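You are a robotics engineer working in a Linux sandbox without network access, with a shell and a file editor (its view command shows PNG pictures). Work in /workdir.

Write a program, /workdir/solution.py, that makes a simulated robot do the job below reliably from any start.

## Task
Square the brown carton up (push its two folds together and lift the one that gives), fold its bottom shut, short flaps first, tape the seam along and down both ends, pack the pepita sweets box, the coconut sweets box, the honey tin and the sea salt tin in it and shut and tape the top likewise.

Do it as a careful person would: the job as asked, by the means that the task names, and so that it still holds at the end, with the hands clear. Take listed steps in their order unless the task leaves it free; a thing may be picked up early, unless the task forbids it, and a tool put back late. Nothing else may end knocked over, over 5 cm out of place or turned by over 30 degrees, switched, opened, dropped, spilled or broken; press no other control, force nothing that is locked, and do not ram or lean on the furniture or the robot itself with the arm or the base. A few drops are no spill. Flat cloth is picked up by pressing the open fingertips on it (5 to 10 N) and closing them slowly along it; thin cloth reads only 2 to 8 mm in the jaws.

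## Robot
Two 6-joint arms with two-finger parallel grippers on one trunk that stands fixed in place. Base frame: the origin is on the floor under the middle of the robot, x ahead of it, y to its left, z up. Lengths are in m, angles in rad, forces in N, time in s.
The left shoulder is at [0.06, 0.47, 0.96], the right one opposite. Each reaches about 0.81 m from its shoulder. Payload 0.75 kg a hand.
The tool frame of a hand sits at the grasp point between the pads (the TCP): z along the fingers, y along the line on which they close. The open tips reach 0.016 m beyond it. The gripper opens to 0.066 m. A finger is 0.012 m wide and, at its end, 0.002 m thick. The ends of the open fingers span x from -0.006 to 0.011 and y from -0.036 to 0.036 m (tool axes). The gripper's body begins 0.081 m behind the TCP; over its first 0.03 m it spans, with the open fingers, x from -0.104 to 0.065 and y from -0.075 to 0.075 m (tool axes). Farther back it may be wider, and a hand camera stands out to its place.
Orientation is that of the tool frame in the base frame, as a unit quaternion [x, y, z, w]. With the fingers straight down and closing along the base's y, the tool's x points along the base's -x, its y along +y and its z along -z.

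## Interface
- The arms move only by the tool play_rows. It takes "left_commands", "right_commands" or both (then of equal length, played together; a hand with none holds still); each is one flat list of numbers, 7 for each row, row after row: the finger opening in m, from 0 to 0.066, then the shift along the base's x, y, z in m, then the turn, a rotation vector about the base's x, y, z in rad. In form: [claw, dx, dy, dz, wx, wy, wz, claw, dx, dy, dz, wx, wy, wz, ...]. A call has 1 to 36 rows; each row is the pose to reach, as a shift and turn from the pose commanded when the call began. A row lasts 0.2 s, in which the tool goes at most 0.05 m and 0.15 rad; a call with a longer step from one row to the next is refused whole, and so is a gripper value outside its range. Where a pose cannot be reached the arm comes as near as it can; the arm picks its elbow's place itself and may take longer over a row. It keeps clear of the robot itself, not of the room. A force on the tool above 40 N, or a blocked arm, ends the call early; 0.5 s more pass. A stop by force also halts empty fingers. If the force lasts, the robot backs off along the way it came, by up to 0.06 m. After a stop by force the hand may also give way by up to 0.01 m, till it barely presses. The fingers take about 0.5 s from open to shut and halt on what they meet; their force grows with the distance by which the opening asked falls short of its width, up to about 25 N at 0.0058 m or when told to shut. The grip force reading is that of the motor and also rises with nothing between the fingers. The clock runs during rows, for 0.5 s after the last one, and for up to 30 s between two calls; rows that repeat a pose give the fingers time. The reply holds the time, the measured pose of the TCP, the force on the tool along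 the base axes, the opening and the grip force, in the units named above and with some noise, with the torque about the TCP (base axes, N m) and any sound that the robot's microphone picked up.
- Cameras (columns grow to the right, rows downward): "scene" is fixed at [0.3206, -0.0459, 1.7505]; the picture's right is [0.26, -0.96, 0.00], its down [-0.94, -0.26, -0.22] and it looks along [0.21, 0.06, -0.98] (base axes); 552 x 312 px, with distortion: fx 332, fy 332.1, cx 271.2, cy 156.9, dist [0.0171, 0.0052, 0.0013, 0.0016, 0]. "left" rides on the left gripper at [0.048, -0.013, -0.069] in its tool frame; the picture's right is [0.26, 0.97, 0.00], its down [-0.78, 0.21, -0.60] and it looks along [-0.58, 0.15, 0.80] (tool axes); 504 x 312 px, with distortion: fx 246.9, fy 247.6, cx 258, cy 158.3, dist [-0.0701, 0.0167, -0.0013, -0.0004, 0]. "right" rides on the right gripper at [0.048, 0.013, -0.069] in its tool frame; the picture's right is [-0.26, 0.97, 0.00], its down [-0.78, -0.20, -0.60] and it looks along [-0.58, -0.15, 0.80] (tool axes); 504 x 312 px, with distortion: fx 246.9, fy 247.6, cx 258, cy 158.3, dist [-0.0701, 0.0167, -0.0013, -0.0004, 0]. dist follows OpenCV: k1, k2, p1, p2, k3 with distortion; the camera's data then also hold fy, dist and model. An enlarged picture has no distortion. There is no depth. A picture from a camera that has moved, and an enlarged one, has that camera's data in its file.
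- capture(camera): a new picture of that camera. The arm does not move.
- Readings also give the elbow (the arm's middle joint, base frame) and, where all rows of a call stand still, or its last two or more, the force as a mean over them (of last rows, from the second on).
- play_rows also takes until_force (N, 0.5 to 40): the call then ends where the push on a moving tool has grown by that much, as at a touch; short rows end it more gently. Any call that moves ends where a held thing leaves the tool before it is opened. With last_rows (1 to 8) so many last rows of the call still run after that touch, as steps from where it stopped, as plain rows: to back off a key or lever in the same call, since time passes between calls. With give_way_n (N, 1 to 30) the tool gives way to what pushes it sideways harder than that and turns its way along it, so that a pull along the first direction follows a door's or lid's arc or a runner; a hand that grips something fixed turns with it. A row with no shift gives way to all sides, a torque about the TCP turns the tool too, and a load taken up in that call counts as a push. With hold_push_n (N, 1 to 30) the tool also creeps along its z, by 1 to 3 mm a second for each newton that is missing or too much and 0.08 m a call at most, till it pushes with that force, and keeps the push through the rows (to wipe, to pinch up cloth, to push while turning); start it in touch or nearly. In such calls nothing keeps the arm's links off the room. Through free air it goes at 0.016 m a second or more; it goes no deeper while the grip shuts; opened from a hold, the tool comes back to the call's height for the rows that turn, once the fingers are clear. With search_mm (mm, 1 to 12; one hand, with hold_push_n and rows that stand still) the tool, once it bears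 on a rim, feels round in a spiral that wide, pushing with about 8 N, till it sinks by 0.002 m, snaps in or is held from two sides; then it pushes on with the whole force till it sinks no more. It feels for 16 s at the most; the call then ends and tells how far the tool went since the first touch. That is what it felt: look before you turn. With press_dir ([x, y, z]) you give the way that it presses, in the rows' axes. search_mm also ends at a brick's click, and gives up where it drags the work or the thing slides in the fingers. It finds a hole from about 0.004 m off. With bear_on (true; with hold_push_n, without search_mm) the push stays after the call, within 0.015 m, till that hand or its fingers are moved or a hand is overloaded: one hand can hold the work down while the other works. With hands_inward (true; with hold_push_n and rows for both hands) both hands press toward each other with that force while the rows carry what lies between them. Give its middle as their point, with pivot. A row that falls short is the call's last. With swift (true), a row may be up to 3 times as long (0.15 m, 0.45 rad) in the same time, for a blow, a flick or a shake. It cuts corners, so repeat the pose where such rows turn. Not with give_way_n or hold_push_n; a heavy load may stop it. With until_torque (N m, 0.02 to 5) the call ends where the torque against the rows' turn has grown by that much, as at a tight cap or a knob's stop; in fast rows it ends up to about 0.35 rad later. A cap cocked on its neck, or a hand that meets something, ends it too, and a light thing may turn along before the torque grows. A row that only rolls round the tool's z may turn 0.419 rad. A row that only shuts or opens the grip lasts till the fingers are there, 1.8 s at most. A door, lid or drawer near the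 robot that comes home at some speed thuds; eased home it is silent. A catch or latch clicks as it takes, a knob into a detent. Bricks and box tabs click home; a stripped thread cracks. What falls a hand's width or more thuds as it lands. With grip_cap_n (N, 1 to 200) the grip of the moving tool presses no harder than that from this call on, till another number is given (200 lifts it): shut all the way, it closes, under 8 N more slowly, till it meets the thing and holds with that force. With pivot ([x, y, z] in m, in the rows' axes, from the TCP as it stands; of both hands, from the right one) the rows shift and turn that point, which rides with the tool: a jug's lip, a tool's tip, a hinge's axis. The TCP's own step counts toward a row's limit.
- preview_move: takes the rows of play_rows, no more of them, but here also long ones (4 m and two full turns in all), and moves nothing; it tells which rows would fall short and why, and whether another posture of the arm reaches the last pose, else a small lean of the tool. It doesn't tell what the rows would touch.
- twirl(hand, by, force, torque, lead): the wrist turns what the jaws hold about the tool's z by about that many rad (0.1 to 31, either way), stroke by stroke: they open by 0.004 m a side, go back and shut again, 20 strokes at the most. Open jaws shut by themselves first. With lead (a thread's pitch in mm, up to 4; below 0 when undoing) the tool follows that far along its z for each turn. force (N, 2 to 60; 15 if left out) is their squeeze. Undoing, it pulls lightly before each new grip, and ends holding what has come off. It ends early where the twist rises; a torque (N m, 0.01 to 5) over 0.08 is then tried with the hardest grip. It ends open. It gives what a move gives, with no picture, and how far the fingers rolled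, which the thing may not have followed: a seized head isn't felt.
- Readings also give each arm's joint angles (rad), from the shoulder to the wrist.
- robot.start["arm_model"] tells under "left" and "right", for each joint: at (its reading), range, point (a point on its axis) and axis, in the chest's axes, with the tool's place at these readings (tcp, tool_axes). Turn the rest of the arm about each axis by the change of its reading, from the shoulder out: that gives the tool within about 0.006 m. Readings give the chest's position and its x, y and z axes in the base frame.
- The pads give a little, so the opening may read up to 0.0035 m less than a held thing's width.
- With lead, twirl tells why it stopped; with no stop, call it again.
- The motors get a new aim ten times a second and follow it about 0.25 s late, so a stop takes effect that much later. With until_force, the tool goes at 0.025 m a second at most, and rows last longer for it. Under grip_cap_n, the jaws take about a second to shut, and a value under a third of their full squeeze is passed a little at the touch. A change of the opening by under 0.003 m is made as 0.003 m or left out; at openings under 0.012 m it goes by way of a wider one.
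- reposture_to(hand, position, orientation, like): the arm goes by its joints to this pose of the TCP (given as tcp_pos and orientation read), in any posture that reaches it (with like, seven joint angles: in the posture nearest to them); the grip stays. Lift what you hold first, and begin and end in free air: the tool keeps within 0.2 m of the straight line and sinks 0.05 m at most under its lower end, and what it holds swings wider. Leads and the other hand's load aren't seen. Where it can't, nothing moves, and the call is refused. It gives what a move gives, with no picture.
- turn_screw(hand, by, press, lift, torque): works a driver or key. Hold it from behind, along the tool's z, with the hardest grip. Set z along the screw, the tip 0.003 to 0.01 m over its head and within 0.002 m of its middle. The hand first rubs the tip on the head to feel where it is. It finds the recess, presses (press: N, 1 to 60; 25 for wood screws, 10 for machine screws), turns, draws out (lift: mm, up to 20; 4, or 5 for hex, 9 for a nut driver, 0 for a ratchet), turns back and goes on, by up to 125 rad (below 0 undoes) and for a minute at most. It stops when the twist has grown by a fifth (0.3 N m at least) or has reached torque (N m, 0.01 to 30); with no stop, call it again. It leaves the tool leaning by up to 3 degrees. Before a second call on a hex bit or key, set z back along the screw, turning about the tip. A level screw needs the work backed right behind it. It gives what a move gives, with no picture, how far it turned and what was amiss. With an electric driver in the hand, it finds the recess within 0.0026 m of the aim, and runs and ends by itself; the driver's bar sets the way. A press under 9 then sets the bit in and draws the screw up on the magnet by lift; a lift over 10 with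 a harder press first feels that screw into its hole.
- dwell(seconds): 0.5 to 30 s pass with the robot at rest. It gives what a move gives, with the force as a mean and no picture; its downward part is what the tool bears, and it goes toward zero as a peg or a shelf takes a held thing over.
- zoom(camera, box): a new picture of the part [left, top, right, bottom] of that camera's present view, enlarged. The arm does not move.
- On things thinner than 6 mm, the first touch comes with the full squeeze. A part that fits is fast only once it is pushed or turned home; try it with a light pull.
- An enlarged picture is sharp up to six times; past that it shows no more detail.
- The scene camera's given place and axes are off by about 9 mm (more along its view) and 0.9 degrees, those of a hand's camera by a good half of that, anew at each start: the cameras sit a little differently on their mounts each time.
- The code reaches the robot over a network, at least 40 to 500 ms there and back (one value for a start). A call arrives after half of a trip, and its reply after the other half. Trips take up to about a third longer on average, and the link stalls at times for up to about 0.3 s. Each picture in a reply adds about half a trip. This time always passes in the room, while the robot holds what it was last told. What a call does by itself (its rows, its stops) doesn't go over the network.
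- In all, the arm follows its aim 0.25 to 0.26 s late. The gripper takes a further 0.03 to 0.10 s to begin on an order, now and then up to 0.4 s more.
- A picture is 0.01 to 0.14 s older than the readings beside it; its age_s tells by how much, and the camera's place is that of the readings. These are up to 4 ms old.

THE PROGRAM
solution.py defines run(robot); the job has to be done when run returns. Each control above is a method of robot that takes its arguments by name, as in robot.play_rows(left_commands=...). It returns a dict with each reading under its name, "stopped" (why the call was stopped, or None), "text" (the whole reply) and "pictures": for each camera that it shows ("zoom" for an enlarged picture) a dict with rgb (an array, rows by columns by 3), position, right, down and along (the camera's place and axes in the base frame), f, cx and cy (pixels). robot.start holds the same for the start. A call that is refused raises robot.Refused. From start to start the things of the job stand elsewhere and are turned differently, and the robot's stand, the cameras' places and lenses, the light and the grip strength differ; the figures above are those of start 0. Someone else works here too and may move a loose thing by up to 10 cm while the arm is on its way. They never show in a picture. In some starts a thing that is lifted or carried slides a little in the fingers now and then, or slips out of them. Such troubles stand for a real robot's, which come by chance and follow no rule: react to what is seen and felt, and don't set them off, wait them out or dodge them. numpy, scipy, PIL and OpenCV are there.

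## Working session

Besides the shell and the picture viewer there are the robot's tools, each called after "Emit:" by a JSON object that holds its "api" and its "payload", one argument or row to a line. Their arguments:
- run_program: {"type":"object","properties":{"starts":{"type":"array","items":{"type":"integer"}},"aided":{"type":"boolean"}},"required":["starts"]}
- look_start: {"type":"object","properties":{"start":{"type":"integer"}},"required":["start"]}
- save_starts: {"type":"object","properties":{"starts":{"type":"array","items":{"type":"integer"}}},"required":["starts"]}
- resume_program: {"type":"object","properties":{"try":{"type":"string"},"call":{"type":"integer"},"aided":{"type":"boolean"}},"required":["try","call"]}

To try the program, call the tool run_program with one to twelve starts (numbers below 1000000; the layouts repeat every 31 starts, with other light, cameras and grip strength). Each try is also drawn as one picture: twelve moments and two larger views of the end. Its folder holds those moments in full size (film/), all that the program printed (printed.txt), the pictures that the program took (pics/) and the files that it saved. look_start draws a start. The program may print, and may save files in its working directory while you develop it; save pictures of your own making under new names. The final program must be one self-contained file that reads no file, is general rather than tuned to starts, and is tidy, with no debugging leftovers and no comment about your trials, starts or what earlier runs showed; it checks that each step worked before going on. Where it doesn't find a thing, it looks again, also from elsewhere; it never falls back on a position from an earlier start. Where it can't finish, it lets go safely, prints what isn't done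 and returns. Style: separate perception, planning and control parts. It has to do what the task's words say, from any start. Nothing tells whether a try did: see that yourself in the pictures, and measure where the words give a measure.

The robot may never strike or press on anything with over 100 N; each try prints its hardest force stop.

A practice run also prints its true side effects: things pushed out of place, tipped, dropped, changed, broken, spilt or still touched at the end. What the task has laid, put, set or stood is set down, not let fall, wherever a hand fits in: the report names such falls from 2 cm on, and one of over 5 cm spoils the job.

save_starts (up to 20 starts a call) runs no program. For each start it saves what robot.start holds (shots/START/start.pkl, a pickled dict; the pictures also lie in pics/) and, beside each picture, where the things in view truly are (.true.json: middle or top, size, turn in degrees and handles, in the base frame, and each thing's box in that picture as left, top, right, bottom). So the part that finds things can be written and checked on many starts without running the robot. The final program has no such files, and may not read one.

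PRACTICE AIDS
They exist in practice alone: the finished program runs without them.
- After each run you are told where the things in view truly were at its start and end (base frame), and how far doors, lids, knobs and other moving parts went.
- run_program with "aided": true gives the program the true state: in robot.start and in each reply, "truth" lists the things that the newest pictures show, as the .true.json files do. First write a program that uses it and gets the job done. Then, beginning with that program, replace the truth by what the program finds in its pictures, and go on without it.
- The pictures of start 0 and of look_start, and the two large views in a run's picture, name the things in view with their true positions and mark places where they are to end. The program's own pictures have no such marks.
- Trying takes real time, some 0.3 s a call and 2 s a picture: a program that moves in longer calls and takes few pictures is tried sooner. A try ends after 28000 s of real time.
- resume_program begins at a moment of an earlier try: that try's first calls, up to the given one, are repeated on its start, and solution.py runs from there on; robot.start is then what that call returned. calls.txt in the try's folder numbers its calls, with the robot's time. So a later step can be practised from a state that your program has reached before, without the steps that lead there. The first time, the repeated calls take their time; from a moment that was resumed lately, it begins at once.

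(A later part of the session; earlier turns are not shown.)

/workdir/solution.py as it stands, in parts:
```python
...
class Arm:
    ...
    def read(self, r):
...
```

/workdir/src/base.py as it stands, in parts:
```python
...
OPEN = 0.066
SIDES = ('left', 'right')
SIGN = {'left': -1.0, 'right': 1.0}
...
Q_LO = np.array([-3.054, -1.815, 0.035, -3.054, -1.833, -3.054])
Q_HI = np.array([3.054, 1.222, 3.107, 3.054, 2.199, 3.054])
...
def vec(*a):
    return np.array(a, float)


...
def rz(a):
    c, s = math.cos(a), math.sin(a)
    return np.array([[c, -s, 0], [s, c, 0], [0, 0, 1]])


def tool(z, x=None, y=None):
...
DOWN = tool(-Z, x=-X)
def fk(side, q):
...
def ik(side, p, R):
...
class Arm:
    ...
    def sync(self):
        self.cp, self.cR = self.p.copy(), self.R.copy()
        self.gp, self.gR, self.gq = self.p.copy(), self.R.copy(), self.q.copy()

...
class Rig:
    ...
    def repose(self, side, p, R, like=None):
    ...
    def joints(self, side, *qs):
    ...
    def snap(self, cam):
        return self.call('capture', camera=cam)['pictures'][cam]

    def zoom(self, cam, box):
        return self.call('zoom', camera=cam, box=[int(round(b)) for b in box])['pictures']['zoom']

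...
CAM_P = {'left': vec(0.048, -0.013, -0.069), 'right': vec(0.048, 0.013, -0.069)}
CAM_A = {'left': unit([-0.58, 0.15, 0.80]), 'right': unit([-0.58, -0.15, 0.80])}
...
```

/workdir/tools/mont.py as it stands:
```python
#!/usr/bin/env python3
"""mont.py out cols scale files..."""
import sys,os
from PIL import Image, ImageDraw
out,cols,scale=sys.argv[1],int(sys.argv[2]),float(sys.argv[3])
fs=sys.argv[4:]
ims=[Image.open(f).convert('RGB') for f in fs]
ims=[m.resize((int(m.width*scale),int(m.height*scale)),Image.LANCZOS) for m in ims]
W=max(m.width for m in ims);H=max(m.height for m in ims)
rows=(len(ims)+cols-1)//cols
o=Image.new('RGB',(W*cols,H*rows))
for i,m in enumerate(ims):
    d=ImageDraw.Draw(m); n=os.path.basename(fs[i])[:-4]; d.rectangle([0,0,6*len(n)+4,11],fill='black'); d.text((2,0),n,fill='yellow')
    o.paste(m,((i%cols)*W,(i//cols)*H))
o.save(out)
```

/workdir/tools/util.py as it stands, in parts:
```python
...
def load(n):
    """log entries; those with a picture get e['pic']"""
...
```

Emit:
{"api": "resume_program", "payload": {
  "try": "042_start3",
  "call": 220,
  "aided": true
}}

```text
start 3: the program ran to its end; ended at 388 s after 21 calls; force stops 1, the hardest at 51 N; side effects: none; picture: runs/045_start3/film.png
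truly, at the start (base frame, m): brown carton middle [0.478, -0.071, 0.732], turned -83.0 degrees; pepita sweets box middle [0.519, 0.236, 0.753], turned 77.0 degrees; brown carton inside top [0.434, -0.077, 0.803], turned -83.0 degrees; coconut sweets box middle [0.63, 0.325, 0.758], turned 85.0 degrees; honey tin middle [0.614, 0.221, 0.759], turned 81.0 degrees; sea salt tin middle [0.535, 0.339, 0.759], turned 81.0 degrees; brown carton front bottom flap middle [0.392, -0.082, 0.732], turned to 0.0 degrees (shut 90.0, open 0.0); brown carton back bottom flap middle [0.409, -0.221, 0.741], turned to 0.0 degrees (shut 90.0, open 0.0); brown carton left bottom flap middle [0.392, -0.052, 0.738], turned to 0.0 degrees (shut 90.0, open 0.0); brown carton back wall middle [0.495, -0.21, 0.741], turned to 178.0 degrees (shut 90.0, open 0.0); brown carton left wall middle [0.474, -0.041, 0.738], turned to 2.0 degrees (shut 90.0, open 0.0); brown carton left top flap middle [0.556, -0.031, 0.738], turned to 0.0 degrees (shut 90.0, open 0.0); brown carton front top flap middle [0.564, -0.061, 0.732], turned to 0.0 degrees (shut 90.0, open 0.0); brown carton back top flap middle [0.581, -0.2, 0.741], turned to 0.0 degrees (shut 90.0, open 0.0); parts board middle [0.574, 0.278, 0.734], turned 81.0 degrees; red tape gun middle [0.572, -0.459, 0.759], turned 6.0 degrees
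truly, at the end (base frame, m): brown carton middle [0.5, -0.189, 0.787], turned -177.0 degrees; pepita sweets box middle [0.519, 0.236, 0.753], turned 77.0 degrees; brown carton inside top [0.496, -0.119, 0.74], turned -177.0 degrees; coconut sweets box middle [0.63, 0.325, 0.758], turned 85.0 degrees; honey tin middle [0.614, 0.221, 0.759], turned 81.0 degrees; sea salt tin middle [0.535, 0.339, 0.759], turned 81.0 degrees; brown carton front top flap middle [0.499, -0.187, 0.873], turned to -0.2 degrees (shut 90.0, open 0.0); brown carton back top flap middle [0.488, -0.044, 0.869], turned to 0.6 degrees (shut 90.0, open 0.0); brown carton right top flap middle [0.392, -0.121, 0.867], turned to -0.0 degrees (shut 90.0, open 0.0); brown carton back wall middle [0.488, -0.046, 0.782], turned to 91.7 degrees (shut 90.0, open 0.0); brown carton left top flap middle [0.595, -0.109, 0.867], turned to 0.0 degrees (shut 90.0, open 0.0); brown carton right wall middle [0.392, -0.123, 0.785], turned to 88.3 degrees (shut 90.0, open 0.0); brown carton front bottom flap middle [0.498, -0.155, 0.734], turned to 88.1 degrees (shut 90.0, open 0.0); brown carton back bottom flap middle [0.49, -0.083, 0.733], turned to 90.3 degrees (shut 90.0, open 0.0); brown carton right bottom flap middle [0.428, -0.122, 0.738], turned to 90.0 degrees (shut 90.0, open 0.0); brown carton left wall middle [0.595, -0.112, 0.785], turned to 88.3 degrees (shut 90.0, open 0.0)
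truly, parts that move: brown carton front bottom flap turns from 90 (shut) to 0 (open) degrees: 0 at the start, 0 to 88.1 on the way, 88.1 at the end; brown carton back bottom flap turns from 90 (shut) to 0 (open) degrees: 0 at the start, 0 to 90.3 on the way, 90.3 at the end; brown carton left bottom flap turns from 90 (shut) to 0 (open) degrees: 0 at the start, 0 to 90 on the way, 90 at the end; brown carton back wall turns from 90 (shut) to 0 (open) degrees: 178 at the start, 91.7 to 178 on the way, 91.7 at the end; brown carton left wall turns from 90 (shut) to 0 (open) degrees: 2 at the start, 2 to 88.3 on the way, 88.3 at the end; brown carton left top flap turns from 90 (shut) to 0 (open) degrees: 0 at the start, 0 to 0 on the way, 0 at the end; brown carton front top flap turns from 90 (shut) to 0 (open) degrees: 0 at the start, -0.2 to 0 on the way, -0.2 at the end; brown carton back top flap turns from 90 (shut) to 0 (open) degrees: 0 at the start, 0 to 1.9 on the way, 0.6 at the end
[ 1.2023 -0.3065  2.4066  0.75    0.0424  1.7437] [ 1.2023 -0.5565  2.4066  0.75    0.0424  1.7437] [-0.0704  0.1043  2.1112 -0.696  -0.168   0.5505] [-0.0704  0.5043  2.1112 -0.696  -0.168   0.5505]
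222  [0.598, -0.472, 0.971] 19 pitch 47 roll -1 [-2. -0. -3.] [-1.9 -0.4 -4.2] [-0.1   0.26 -0.04] 0.0216
222  r p [ 0.5618 -0.4845  0.9706] err mm [-1.5 -0.5 -3.4] deg [-0.2  0.4 -0.1] F [-1.9 -0.4 -4.2] w 0.0216 33.1 q [-0.07  0.11  2.12 -0.68 -0.17  0.53]
223  [0.566, -0.47, 0.769] 5 pitch 47 roll -1 [ 2. -1.  2.] [-0.4 -0.1 -3.7] [-0.11  0.25  0.  ] 0.0216
224  [0.572, -0.469, 0.759] 0 pitch 50 roll -1 [ 9. -1. 11.] [-4.9 -0.3  9.5] [0.41 0.32 0.18] 0.0219
225  [0.572, -0.469, 0.759] 0 pitch 51 roll -1 [ 6. -2.  4.] [ 0.5 -0.3  1.4] [-0.01  0.01  0.  ] 0.0497
226  [0.576, -0.467, 0.759] 0 pitch 31 roll -1 [ 2. -2. -3.] [ 1.6  0.  -0.7] [0.   0.03 0.  ] 0.0497
[0.5844 0.5716 1.8915 2.0231 1.0627 0.6065]
[ 0.171   0.5303  1.9578  1.5655  1.3987 -2.4806]
230  [0.416, -0.006, 0.851] [0.0, 0.0, 1.0] [-1.6  0.4  1.6] [-0.4 -0.3  0.4] [-0.  1.  0.] [-1.  0. -0.]
231  [0.426, -0.004, 0.851] [0.0, 0.0, 1.0] [-3.1  9.4  3.1] [-1.5 -7.9  1.8] [9. 8. 1.] [  8. -10.   1.]
232  [0.425, -0.004, 0.911] [0.01, 0.0, 1.0] [ 1.4  3.3 -1.6] [ 2.8 -5.2 -2.8] [ 9.  8. -5.] [  6. -10.  -5.]
233 60 [0.429, -0.004, 0.923] [0.86, 0.03, 0.5] [ 2.3  5.  -1.9] [-2.7 -5.8  0.5] [ 9.  8. -5.] [ 7. -9.  0.]
234 120 [0.44, -0.004, 0.924] [0.87, 0.05, -0.49] [ 0.4  4.1 -2. ] [-0.7 -5.4  1.7] [ 8.  9. -6.] [  9. -10.   2.]
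235 180 [0.446, -0.005, 0.915] [0.01, 0.06, -1.0] [ 0.   3.6 -1.7] [ 1.6 -5.7  0. ] [ 7.  8. -6.] [  9. -12.  -1.]
237  [0.483, -0.046, 0.841] [0.03, 0.08, -1.0] [-2.9  7.1  0.4] [ 0.1 -6.7  1. ] [11.  9. -1.] [  9. -13.   1.]
238 STOP stopped in row 5 (right hand): the force on the tool passed its limit at 51 N (the readings are from after the stop); the commanded pose is now the measured one
238  [0.488, -0.048, 0.847] [0.16, 0.14, -0.98] [-0.7  0.5  3.9] [-3.1 -1.8  7. ] [0. 0. 0.] [0. 0. 0.]
239  [0.488, -0.046, 0.782] [0.0, -0.03, -1.0] [ 2.9 -6.7  8.5] [-9.7  8.3 28.9] [ -2. -15.  35.] [-2. 24. 33.]
240  KBF=90 KW=91.7 FBF=88 LW=88.3 RBF=90 RW=88.3 ([0.5, -0.189, 0.787], -177.0, 92)
```

```bash
cd /workdir
python3 - <<'EOF'
import json,pickle,numpy as np
for s in range(20):
    T={}
    for c in ('scene','left','right'):
        for t in json.load(open(f'shots/{s}/pics/000_{c}.true.json'))['things']: T[t['name']]=t
    st=pickle.load(open(f'shots/{s}/start.pkl','rb')); sc=st['pictures']['scene']
    f=lambda n:(T[n]['centre'][:2],T[n]['yaw']) if n in T else None
    print(s,'C',f('brown carton'),'B',f('parts board'),'G',f('red tape gun'),'cam',np.round(sc['position'],2),round(sc['f']),np.round(sc['along'],2))
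print(T.keys()); print({k:v.get('size') for k,v in T.items()})
EOF
tools/mont.py /tmp/a.png 4 0.8 $(for i in $(seq 0 19); do echo shots/$i/pics/000_scene.png; done)
```

```text
0 C ([0.483, -0.135], -74.0) B ([0.533, 0.218], 57.0) G None cam [ 0.32 -0.05  1.75] 332 [ 0.21  0.06 -0.98]
1 C None B None G ([0.562, -0.568], 11.0) cam [0.21 0.21 1.9 ] 420 [ 0.32 -0.24 -0.92]
2 C ([0.492, -0.148], -74.0) B ([0.529, 0.219], 92.0) G None cam [0.35 0.17 1.79] 315 [ 0.16 -0.15 -0.98]
3 C ([0.478, -0.071], -83.0) B ([0.574, 0.278], 81.0) G ([0.572, -0.459], 6.0) cam [0.34 0.03 1.71] 325 [ 0.15  0.06 -0.99]
4 C ([0.328, -0.237], -68.0) B ([0.411, 0.076], -168.0) G ([0.34, -0.626], 1.0) cam [-0.12 -0.04  2.  ] 420 [ 0.39 -0.07 -0.92]
5 C ([0.459, -0.212], -96.0) B ([0.514, 0.15], -167.0) G ([0.492, -0.574], -2.0) cam [ 0.32 -0.58  1.61] 286 [ 0.18  0.53 -0.83]
6 C ([0.44, -0.16], -90.0) B ([0.526, 0.178], -95.0) G None cam [0.27 0.08 1.71] 336 [ 0.22 -0.07 -0.97]
7 C ([0.332, -0.118], -92.0) B ([0.463, 0.153], 66.0) G None cam [0.1  0.05 1.66] 353 [ 0.35 -0.08 -0.93]
8 C ([0.44, -0.21], -90.0) B ([0.45, 0.139], -102.0) G ([0.48, -0.59], 0.0) cam [ 0.18 -0.18  1.72] 380 [ 0.25  0.15 -0.96]
9 C None B None G None cam [0.16 0.58 2.2 ] 420 [ 0.25 -0.41 -0.88]
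10 C ([0.468, -0.113], -84.0) B ([0.52, 0.242], 90.0) G None cam [ 0.35 -0.2   1.73] 292 [ 0.14  0.26 -0.96]
11 C ([0.39, -0.21], -90.0) B ([0.431, 0.124], 141.0) G None cam [-0.07 -0.21  2.01] 420 [ 0.37  0.12 -0.92]
12 C ([0.48, -0.094], -69.0) B ([0.551, 0.253], -111.0) G None cam [ 0.34 -0.21  1.7 ] 307 [ 0.18  0.29 -0.94]
13 C ([0.385, -0.165], -86.0) B ([0.464, 0.167], -168.0) G None cam [ 0.28 -0.38  1.67] 283 [ 0.17  0.36 -0.92]
14 C None B None G None cam [0.28 0.14 1.92] 372 [ 0.23 -0.15 -0.96]
15 C ([0.39, -0.21], -90.0) B ([0.43, 0.118], -24.0) G None cam [ 0.18 -0.1   1.72] 392 [ 0.21  0.05 -0.98]
16 C None B ([0.514, 0.202], 98.0) G ([0.544, -0.504], -6.0) cam [0.33 0.03 1.77] 382 [ 0.2  -0.04 -0.98]
17 C ([0.518, -0.129], -97.0) B ([0.505, 0.172], -30.0) G None cam [ 0.35 -0.29  1.69] 332 [ 0.17  0.3  -0.94]
18 C ([0.355, -0.24], -83.0) B ([0.369, 0.087], 145.0) G None cam [ 0.11 -0.05  1.7 ] 287 [ 0.25 -0.1  -0.96]
19 C ([0.359, -0.2], -72.0) B ([0.428, 0.066], 6.0) G ([0.4, -0.568], 0.0) cam [ 0.25 -0.16  1.75] 370 [ 0.15  0.12 -0.98]
dict_keys(['brown carton', 'pepita sweets box', 'brown carton inside', 'coconut sweets box', 'honey tin', 'sea salt tin', 'parts board', 'brown carton back wall', 'brown carton back top flap', 'brown carton back bottom flap', 'red tape gun', 'brown carton left top flap', 'brown carton left wall', 'brown carton front top flap', 'brown carton left bottom flap', 'brown carton front bottom flap'])
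{'brown carton': [0.2, 0.101, 0.004], 'pepita sweets box': [0.085, 0.048, 0.03], 'brown carton inside': [0.188, 0.128], 'coconut sweets box': [0.075, 0.05, 0.04], 'honey tin': [0.054, 0.054, 0.042], 'sea salt tin': [0.054, 0.054, 0.042], 'parts board': [0.21, 0.2, 0.008], 'brown carton back wall': None, 'brown carton back top flap': None, 'brown carton back bottom flap': None, 'red tape gun': [0.307, 0.125, 0.058], 'brown carton left top flap': None, 'brown carton left wall': None, 'brown carton front top flap': None, 'brown carton left bottom flap': None, 'brown carton front bottom flap': None}
```

View /tmp/a.png

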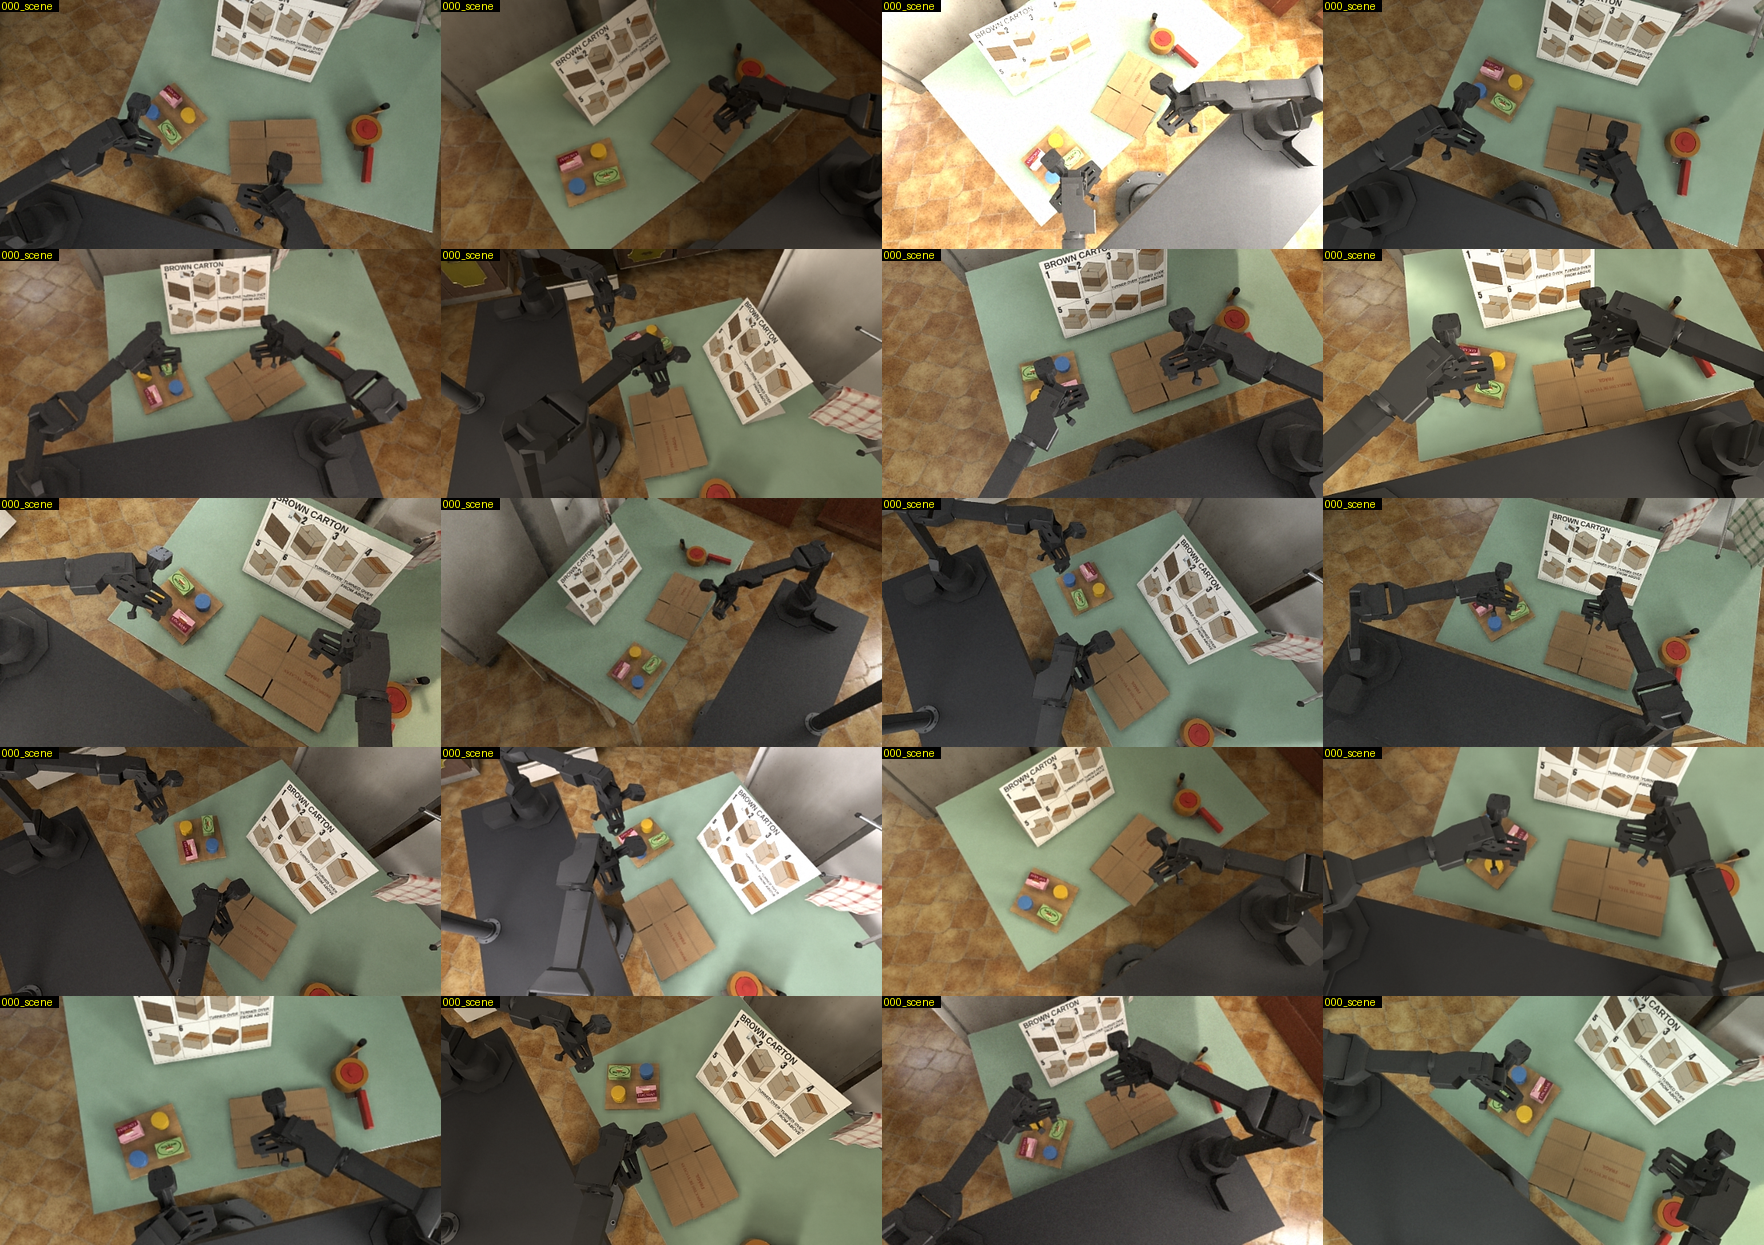

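```bash
cd /workdir && python3 -c "import cv2,scipy,numpy; print(cv2.__version__, hasattr(cv2,'SIFT_create'), scipy.__version__, numpy.__version__)"; cat > exp/e23.py <<'EOF'

HANDPTS = np.array([[0, 0, 0.016], [-0.116, 0, -0.12], [-0.104, 0, -0.092], [0.062, 0, -0.06], [0, 0.075, -0.08], [0, -0.075, -0.08], [0, 0, -0.2]])

def safe(side, q):
    p, R, e, w = fk(side, q)
    P = p + HANDPTS @ R.T
    return P[:, 2].min() > 0.83 and (P[:, 2][P[:, 0] < 0.22] > 0.92).all() and (P[:, 2][P[:, 0] > 0.58] > 1.02).all() and (P[:, 1] * SIGN[side] > -0.2).all()

def main(rig):
    rng = np.random.default_rng(1)
    home = vec(-0.3, -0.6, 1.9, 0, 1.4, 0)
    for s in SIDES: rig.joints(s, home)
    rig.snap('scene')
    for u in (0, 276):
        for v in (0, 156): rig.zoom('scene', [u, v, u + 276, v + 156])
    for s in SIDES:
        a = rig.arm[s]; n = 0
        while n < 30:
            eye = vec(rng.uniform(0.2, 0.5), SIGN[s] * rng.uniform(-0.1, 0.5), rng.uniform(0.92, 1.25))
            at = vec(rng.uniform(0.45, 0.8), rng.uniform(-0.25, 0.15), 0.76)
            B = tool(vec(-0.42, CAM_A[s][1], 0.9), x=X)
            R = tool(at - eye, x=-Z) @ rz(rng.uniform(-2.5, 2.5)) @ B.T
            qs = [q for q in ik(s, eye - R @ CAM_P[s], R) if (q > Q_LO + 0.15).all() and (q < Q_HI - 0.15).all() and 0.5 < q[2] < 2.6 and abs(q[4]) > 0.3]
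            if not qs: continue
            q = qs[rng.integers(len(qs))]
            if not all(safe(s, a.gq + (q - a.gq) * t) for t in np.linspace(0.05, 1, 20)) or abs(q - a.gq).max() > 2.5: continue
            try:
                rig.joints(s, q)
            except ValueError as e:
                print(rig.n, s, e, a.q); a.sync(); continue
            except rig.robot.Refused as e:
                print(rig.n, s, e); a.sync(); rig.repose(s, a.p, a.R); continue
            rig.snap(s); n += 1
        rig.joints(s, vec(a.gq[0], -0.6, 1.5, *a.gq[3:]), home)
EOF
tools/mk exp/e23.py exp/g.py && tools/dry 3 | cut -c1-200
```

```text
4.12.0 True 1.16.1 2.3.5
Still running in the background as job /tmp/bash_jobs.1000/ec635697cb34 (pid 5604).
```

```bash
kill -- -$(cat /tmp/bash_jobs.1000/ec635697cb34/pid); cd /workdir && cat > /tmp/t.py <<'EOF'
exec(open('/workdir/solution.py').read())
q=vec(-0.3, -0.6, 1.9, 0, 1.4, 0)
p,R,e,w=fk('left',q); print(p,R,e,w, p+HANDPTS@R.T, safe('left',q))
EOF
timeout 20 python3 /tmp/t.py; sed -i 's/^import sys, pickle, runpy, os, io, contextlib/import sys, pickle, runpy, os, io, contextlib, signal\nsignal.alarm(200)/' tools/dry; timeout 15 tools/dry 3 v 2>&1 | head
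```

```text
[0.3028 0.5451 1.1408] [[-0.8637 -0.2955  0.4083]
 [-0.2672  0.9553  0.1263]
 [-0.4274  0.     -0.9041]] [-0.0549  0.4345  1.2412] [0.2212 0.5199 1.3214] [[0.3094 0.5471 1.1263]
 [0.354  0.5609 1.2989]
 [0.3551 0.5613 1.2684]
 [0.2248 0.521  1.1686]
 [0.248  0.6067 1.2131]
 [0.2923 0.4634 1.2131]
 [0.2212 0.5199 1.3216]] False
```

```bash
cd /workdir && sed -i 's/(P\[:, 1\] \* SIGN\[side\] > -0.2)/(P[:, 1] * SIGN[side] < 0.2)/; s/, SIGN\[s\] \* rng.uniform/, -SIGN[s] * rng.uniform/' exp/e23.py && tools/mk exp/e23.py exp/g.py && timeout 60 tools/dry 3 2>&1 | cut -c1-200;  timeout 60 tools/dry 2 2>&1 | cut -c1-200; timeout 60 tools/dry 9 2>&1 | cut -c1-200
```

```text
dry ok: 130 calls, 327 s
dry ok: 130 calls, 328 s
dry ok: 130 calls, 327 s
```

Emit:
{"api": "run_program", "payload": {
  "starts": [3,2,9,12],
  "aided": true
}}

```text
start 3: the program ran to its end; ended at 304 s after 141 calls; force stops 0; side effects: none; picture: runs/046_start3/film.png
truly, at the start (base frame, m): brown carton middle [0.478, -0.071, 0.732], turned -83.0 degrees; pepita sweets box middle [0.519, 0.236, 0.753], turned 77.0 degrees; brown carton inside top [0.434, -0.077, 0.803], turned -83.0 degrees; coconut sweets box middle [0.63, 0.325, 0.758], turned 85.0 degrees; honey tin middle [0.614, 0.221, 0.759], turned 81.0 degrees; sea salt tin middle [0.535, 0.339, 0.759], turned 81.0 degrees; brown carton front bottom flap middle [0.392, -0.082, 0.732], turned to 0.0 degrees (shut 90.0, open 0.0); brown carton back bottom flap middle [0.409, -0.221, 0.741], turned to 0.0 degrees (shut 90.0, open 0.0); brown carton left bottom flap middle [0.392, -0.052, 0.738], turned to 0.0 degrees (shut 90.0, open 0.0); brown carton back wall middle [0.495, -0.21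, 0.741], turned to 178.0 degrees (shut 90.0, open 0.0); brown carton left wall middle [0.474, -0.041, 0.738], turned to 2.0 degrees (shut 90.0, open 0.0); brown carton left top flap middle [0.556, -0.031, 0.738], turned to 0.0 degrees (shut 90.0, open 0.0); brown carton front top flap middle [0.564, -0.061, 0.732], turned to 0.0 degrees (shut 90.0, open 0.0); brown carton back top flap middle [0.581, -0.2, 0.741], turned to 0.0 degrees (shut 90.0, open 0.0); parts board middle [0.574, 0.278, 0.734], turned 81.0 degrees; red tape gun middle [0.572, -0.459, 0.759], turned 6.0 degrees
truly, at the end (base frame, m): brown carton middle [0.478, -0.071, 0.732], turned -83.0 degrees; pepita sweets box middle [0.519, 0.236, 0.753], turned 77.0 degrees; brown carton inside top [0.434, -0.077, 0.803], turned -83.0 degrees; coconut sweets box middle [0.63, 0.325, 0.758], turned 85.0 degrees; honey tin middle [0.614, 0.221, 0.759], turned 81.0 degrees; sea salt tin middle [0.535, 0.339, 0.759], turned 81.0 degrees
truly, parts that move: brown carton front bottom flap turns from 90 (shut) to 0 (open) degrees: 0 at the start, 0 to 0 on the way, 0 at the end; brown carton back bottom flap turns from 90 (shut) to 0 (open) degrees: 0 at the start, 0 to 0 on the way, 0 at the end; brown carton left bottom flap turns from 90 (shut) to 0 (open) degrees: 0 at the start, 0 to 0 on the way, 0 at the end; brown carton back wall turns from 90 (shut) to 0 (open) degrees: 178 at the start, 178 to 178 on the way, 178 at the end; brown carton left wall turns from 90 (shut) to 0 (open) degrees: 2 at the start, 2 to 2 on the way, 2 at the end; brown carton left top flap turns from 90 (shut) to 0 (open) degrees: 0 at the start, 0 to 0 on the way, 0 at the end; brown carton front top flap turns from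 90 (shut) to 0 (open) degrees: 0 at the start, 0 to 0 on the way, 0 at the end; brown carton back top flap turns from 90 (shut) to 0 (open) degrees: 0 at the start, 0 to 0 on the way, 0 at the end
24 left ["row 18 (row 18: the arm can't take that pose from this posture; short by 0.01 m and 0.087 rad)"] [ 0.623  0.068  1.618 -1.332  0.026 -0.183]
51 left ['row 11 (row 11: joint 6 at its end (1 is at the shoulder); short by 0.005 m and 0.105 rad)'] [ 0.792 -0.155  1.988 -0.325  0.11   3.074]
51 left row 1 steps farther than a row can; nothing moved
53 left ['row 7 (row 7: joint 6 at its end (1 is at the shoulder); short by 0.007 m and 0.052 rad)'] [ 0.635  0.154  1.724 -1.021 -0.302  3.063]
54 left ["row 7 (row 7: the arm can't take that pose from this posture; short by 0.006 m and 0.035 rad)"] [ 0.492  0.042  1.747 -0.169 -0.009  2.784]
59 left ['row 19 (row 19: the arm is stretched; short by 0.01 m and 0.035 rad)'] [ 0.077  0.581  0.278  0.471  2.117 -0.611]
86 right row 1 steps farther than a row can; nothing moved
117 right row 1 steps farther than a row can; nothing moved

start 2: the program ran to its end; ended at 288 s after 138 calls; force stops 0; side effects: none; picture: runs/046_start2/film.png
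truly, at the start (base frame, m): brown carton middle [0.492, -0.148, 0.732], turned -74.0 degrees; pepita sweets box middle [0.483, 0.167, 0.753], turned 88.0 degrees; brown carton inside top [0.449, -0.16, 0.803], turned -74.0 degrees; coconut sweets box middle [0.575, 0.276, 0.758], turned 96.0 degrees; honey tin middle [0.579, 0.171, 0.759], turned 92.0 degrees; sea salt tin middle [0.479, 0.272, 0.759], turned 92.0 degrees; brown carton left bottom flap middle [0.404, -0.142, 0.738], turned to 0.0 degrees (shut 90.0, open 0.0); parts board middle [0.529, 0.219, 0.734], turned 92.0 degrees; brown carton front bottom flap middle [0.409, -0.172, 0.732], turned to 0.0 degrees (shut 90.0, open 0.0); brown carton left wall middle [0.483, -0.119, 0.738], turned to 2.0 degrees (shut 90.0, open 0.0); brown carton back bottom flap middle [0.449, -0.306, 0.741], turned to 0.0 degrees (shut 90.0, open 0.0); brown carton left top flap middle [0.563, -0.096, 0.738], turned to 0.0 degrees (shut 90.0, open 0.0); brown carton back wall middle [0.531, -0.282, 0.741], turned to 178.0 degrees (shut 90.0, open 0.0); brown carton front top flap middle [0.575, -0.124, 0.732], turned to 0.0 degrees (shut 90.0, open 0.0); brown carton back top flap middle [0.614, -0.258, 0.741], turned to 0.0 degrees (shut 90.0, open 0.0)
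truly, at the end (base frame, m): brown carton middle [0.492, -0.148, 0.732], turned -74.0 degrees; pepita sweets box middle [0.483, 0.167, 0.753], turned 88.0 degrees; brown carton inside top [0.449, -0.16, 0.803], turned -74.0 degrees; coconut sweets box middle [0.575, 0.276, 0.758], turned 96.0 degrees; honey tin middle [0.579, 0.171, 0.759], turned 92.0 degrees; sea salt tin middle [0.479, 0.272, 0.759], turned 92.0 degrees
truly, parts that move: brown carton left bottom flap turns from 90 (shut) to 0 (open) degrees: 0 at the start, 0 to 0 on the way, 0 at the end; brown carton front bottom flap turns from 90 (shut) to 0 (open) degrees: 0 at the start, 0 to 0 on the way, 0 at the end; brown carton left wall turns from 90 (shut) to 0 (open) degrees: 2 at the start, 2 to 2 on the way, 2 at the end; brown carton back bottom flap turns from 90 (shut) to 0 (open) degrees: 0 at the start, 0 to 0 on the way, 0 at the end; brown carton left top flap turns from 90 (shut) to 0 (open) degrees: 0 at the start, 0 to 0 on the way, 0 at the end; brown carton back wall turns from 90 (shut) to 0 (open) degrees: 178 at the start, 178 to 178 on the way, 178 at the end; brown carton front top flap turns from 90 (shut) to 0 (open) degrees: 0 at the start, 0 to 0 on the way, 0 at the end; brown carton back top flap turns from 90 (shut) to 0 (open) degrees: 0 at the start, 0 to 0 on the way, 0 at the end
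24 left ["row 18 (row 18: the arm can't take that pose from this posture; short by 0.009 m and 0.087 rad)"] [ 0.627  0.066  1.618 -1.253  0.035 -0.26 ]
49 left ['row 11 (row 11: joint 6 at its end (1 is at the shoulder); short by 0.005 m and 0.105 rad)'] [ 0.792 -0.159  1.984 -0.302  0.117  3.051]
49 left row 1 steps farther than a row can; nothing moved
51 left ['row 8 (row 8: joint 6 at its end (1 is at the shoulder); short by 0.013 m and 0.105 rad)'] [ 0.625  0.18   1.693 -1.054 -0.325  3.037]
97 right ["row 7 (row 7: the arm can't take that pose from this posture; short by 0.009 m and 0.087 rad)"] [ 0.391 -0.017  2.077 -2.423 -0.056  1.086]
100 right ["row 11 (row 11: the arm can't take that pose from this posture; short by 0.007 m and 0.122 rad)"] [ 0.485  0.241  1.801 -2.026 -0.019  2.007]
113 right ["row 11 (row 11: the arm can't take that pose from this posture; short by 0.006 m and 0.035 rad)"] [ 0.428 -0.087  2.056 -0.894  0.021  1.361]

start 9: the program ran to its end; ended at 311 s after 138 calls; force stops 0; side effects: none; picture: runs/046_start9/film.png
truly, at the start (base frame, m): pepita sweets box middle [0.494, 0.118, 0.753], turned 83.0 degrees; brown carton inside top [0.504, -0.182, 0.803], turned -85.0 degrees; coconut sweets box middle [0.596, 0.217, 0.758], turned 91.0 degrees; honey tin middle [0.59, 0.112, 0.759], turned 87.0 degrees; sea salt tin middle [0.5, 0.223, 0.759], turned 87.0 degrees; brown carton left bottom flap middle [0.464, -0.155, 0.738], turned to 0.0 degrees (shut 90.0, open 0.0); brown carton front bottom flap middle [0.462, -0.185, 0.732], turned to 0.0 degrees (shut 90.0, open 0.0); brown carton left wall middle [0.546, -0.148, 0.738], turned to 2.0 degrees (shut 90.0, open 0.0); brown carton back bottom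 flap middle [0.474, -0.325, 0.741], turned to 0.0 degrees (shut 90.0, open 0.0); brown carton back wall middle [0.56, -0.318, 0.741], turned to 178.0 degrees (shut 90.0, open 0.0); brown carton left top flap middle [0.628, -0.142, 0.738], turned to 0.0 degrees (shut 90.0, open 0.0); brown carton front top flap middle [0.634, -0.171, 0.732], turned to 0.0 degrees (shut 90.0, open 0.0)
truly, at the end (base frame, m): brown carton middle [0.548, -0.178, 0.732], turned -85.0 degrees; pepita sweets box middle [0.494, 0.118, 0.753], turned 83.0 degrees; brown carton inside top [0.504, -0.182, 0.803], turned -85.0 degrees; coconut sweets box middle [0.596, 0.217, 0.758], turned 91.0 degrees; honey tin middle [0.59, 0.112, 0.759], turned 87.0 degrees; sea salt tin middle [0.5, 0.223, 0.759], turned 87.0 degrees
truly, parts that move: brown carton left bottom flap turns from 90 (shut) to 0 (open) degrees: 0 at the start, 0 to 0 on the way, 0 at the end; brown carton front bottom flap turns from 90 (shut) to 0 (open) degrees: 0 at the start, 0 to 0 on the way, 0 at the end; brown carton left wall turns from 90 (shut) to 0 (open) degrees: 2 at the start, 2 to 2 on the way, 2 at the end; brown carton back bottom flap turns from 90 (shut) to 0 (open) degrees: 0 at the start, 0 to 0 on the way, 0 at the end; brown carton back wall turns from 90 (shut) to 0 (open) degrees: 178 at the start, 178 to 178 on the way, 178 at the end; brown carton left top flap turns from 90 (shut) to 0 (open) degrees: 0 at the start, 0 to 0 on the way, 0 at the end; brown carton front top flap turns from 90 (shut) to 0 (open) degrees: 0 at the start, 0 to 0 on the way, 0 at the end; brown carton back top flap turns from 90 (shut) to 0 (open) degrees: 0 at the start, 0 to 0 on the way, 0 at the end
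34 left ["row 8 (row 8: the arm can't take that pose from this posture; short by 0.011 m and 0.087 rad)"] [ 0.969  0.398  1.597 -0.204  0.045  2.112]
35 left ['row 2 (row 2: joint 6 at its end (1 is at the shoulder); short by 0.017 m and 0.122 rad)'] [ 0.984  0.342  1.602 -0.326  0.017  2.344]
36 left ['row 1 (row 1: joint 6 at its end (1 is at the shoulder); short by 0.028 m and 0.07 rad)'] [ 0.991  0.326  1.602 -0.33   0.01   2.349]
51 left ['row 18 (row 18: the arm is stretched; short by 0.012 m and 0.052 rad)'] [ 0.143  0.564  0.34   0.401  2.066 -0.499]
70 left ["row 14 (row 14: the arm can't take that pose from this posture; short by 0.003 m and 0.07 rad)"] [ 0.649 -0.187  1.738 -1.306  0.019 -0.346]
101 right ["row 13 (row 13: the arm can't take that pose from this posture; short by 0.004 m and 0.017 rad)"] [ 0.925  0.194  1.607  1.133 -0.016 -0.389]

start 12: the program ran to its end; ended at 323 s after 140 calls; force stops 0; side effects: none; picture: runs/046_start12/film.png
truly, at the start (base frame, m): brown carton middle [0.48, -0.094, 0.732], turned -69.0 degrees; pepita sweets box middle [0.614, 0.282, 0.753], turned -115.0 degrees; brown carton inside top [0.438, -0.111, 0.803], turned -69.0 degrees; coconut sweets box middle [0.486, 0.219, 0.758], turned -107.0 degrees; honey tin middle [0.524, 0.317, 0.759], turned -111.0 degrees; sea salt tin middle [0.576, 0.184, 0.759], turned -111.0 degrees; brown carton left bottom flap middle [0.392, -0.097, 0.738], turned to 0.0 degrees (shut 90.0, open 0.0); brown carton front bottom flap middle [0.399, -0.126, 0.732], turned to 0.0 degrees (shut 90.0, open 0.0); brown carton left wall middle [0.469, -0.066, 0.738], turned to 2.0 degrees (shut 90.0, open 0.0); brown carton left top flap middle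 [0.545, -0.036, 0.738], turned to 0.0 degrees (shut 90.0, open 0.0); brown carton back bottom flap middle [0.45, -0.256, 0.741], turned to 0.0 degrees (shut 90.0, open 0.0); brown carton front top flap middle [0.56, -0.063, 0.732], turned to 0.0 degrees (shut 90.0, open 0.0); brown carton back wall middle [0.531, -0.225, 0.741], turned to 178.0 degrees (shut 90.0, open 0.0); parts board middle [0.551, 0.253, 0.734], turned -111.0 degrees; brown carton back top flap middle [0.611, -0.193, 0.741], turned to 0.0 degrees (shut 90.0, open 0.0)
truly, at the end (base frame, m): brown carton middle [0.48, -0.094, 0.732], turned -69.0 degrees; pepita sweets box middle [0.614, 0.282, 0.753], turned -115.0 degrees; brown carton inside top [0.438, -0.111, 0.803], turned -69.0 degrees; coconut sweets box middle [0.486, 0.219, 0.758], turned -107.0 degrees; honey tin middle [0.524, 0.317, 0.759], turned -111.0 degrees; sea salt tin middle [0.576, 0.184, 0.759], turned -111.0 degrees
truly, parts that move: brown carton left bottom flap turns from 90 (shut) to 0 (open) degrees: 0 at the start, 0 to 0 on the way, 0 at the end; brown carton front bottom flap turns from 90 (shut) to 0 (open) degrees: 0 at the start, 0 to 0 on the way, 0 at the end; brown carton left wall turns from 90 (shut) to 0 (open) degrees: 2 at the start, 2 to 2 on the way, 2 at the end; brown carton left top flap turns from 90 (shut) to 0 (open) degrees: 0 at the start, 0 to 0 on the way, 0 at the end; brown carton back bottom flap turns from 90 (shut) to 0 (open) degrees: 0 at the start, 0 to 0 on the way, 0 at the end; brown carton front top flap turns from 90 (shut) to 0 (open) degrees: 0 at the start, 0 to 0 on the way, 0 at the end; brown carton back wall turns from 90 (shut) to 0 (open) degrees: 178 at the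 start, 178 to 178 on the way, 178 at the end; brown carton back top flap turns from 90 (shut) to 0 (open) degrees: 0 at the start, 0 to 0 on the way, 0 at the end
24 left ["row 18 (row 18: the arm can't take that pose from this posture; short by 0.01 m and 0.087 rad)"] [ 0.621  0.07   1.618 -1.468  0.017 -0.042]
51 left ['row 11 (row 11: joint 6 at its end (1 is at the shoulder); short by 0.004 m and 0.087 rad)'] [ 0.787 -0.161  1.99  -0.284  0.11   3.037]
51 left row 1 steps farther than a row can; nothing moved
96 right row 1 steps farther than a row can; nothing moved
107 right row 1 steps farther than a row can; nothing moved
```

```bash
cd /workdir; ls runs/046_start3/pics | head -20; tools/mont.py /tmp/a.png 5 0.7 $(ls runs/046_start3/pics/*left.png | head -10) $(ls runs/046_start2/pics/*right.png | head -10) $(ls runs/046_start9/pics/*right.png | head -5)
```

```text
000_left.json
000_left.png
000_right.json
000_right.png
000_scene.json
000_scene.png
004_scene.json
004_scene.png
005_zoom.json
005_zoom.png
006_zoom.json
006_zoom.png
007_zoom.json
007_zoom.png
008_zoom.json
008_zoom.png
010_left.json
010_left.png
013_left.json
013_left.png
```

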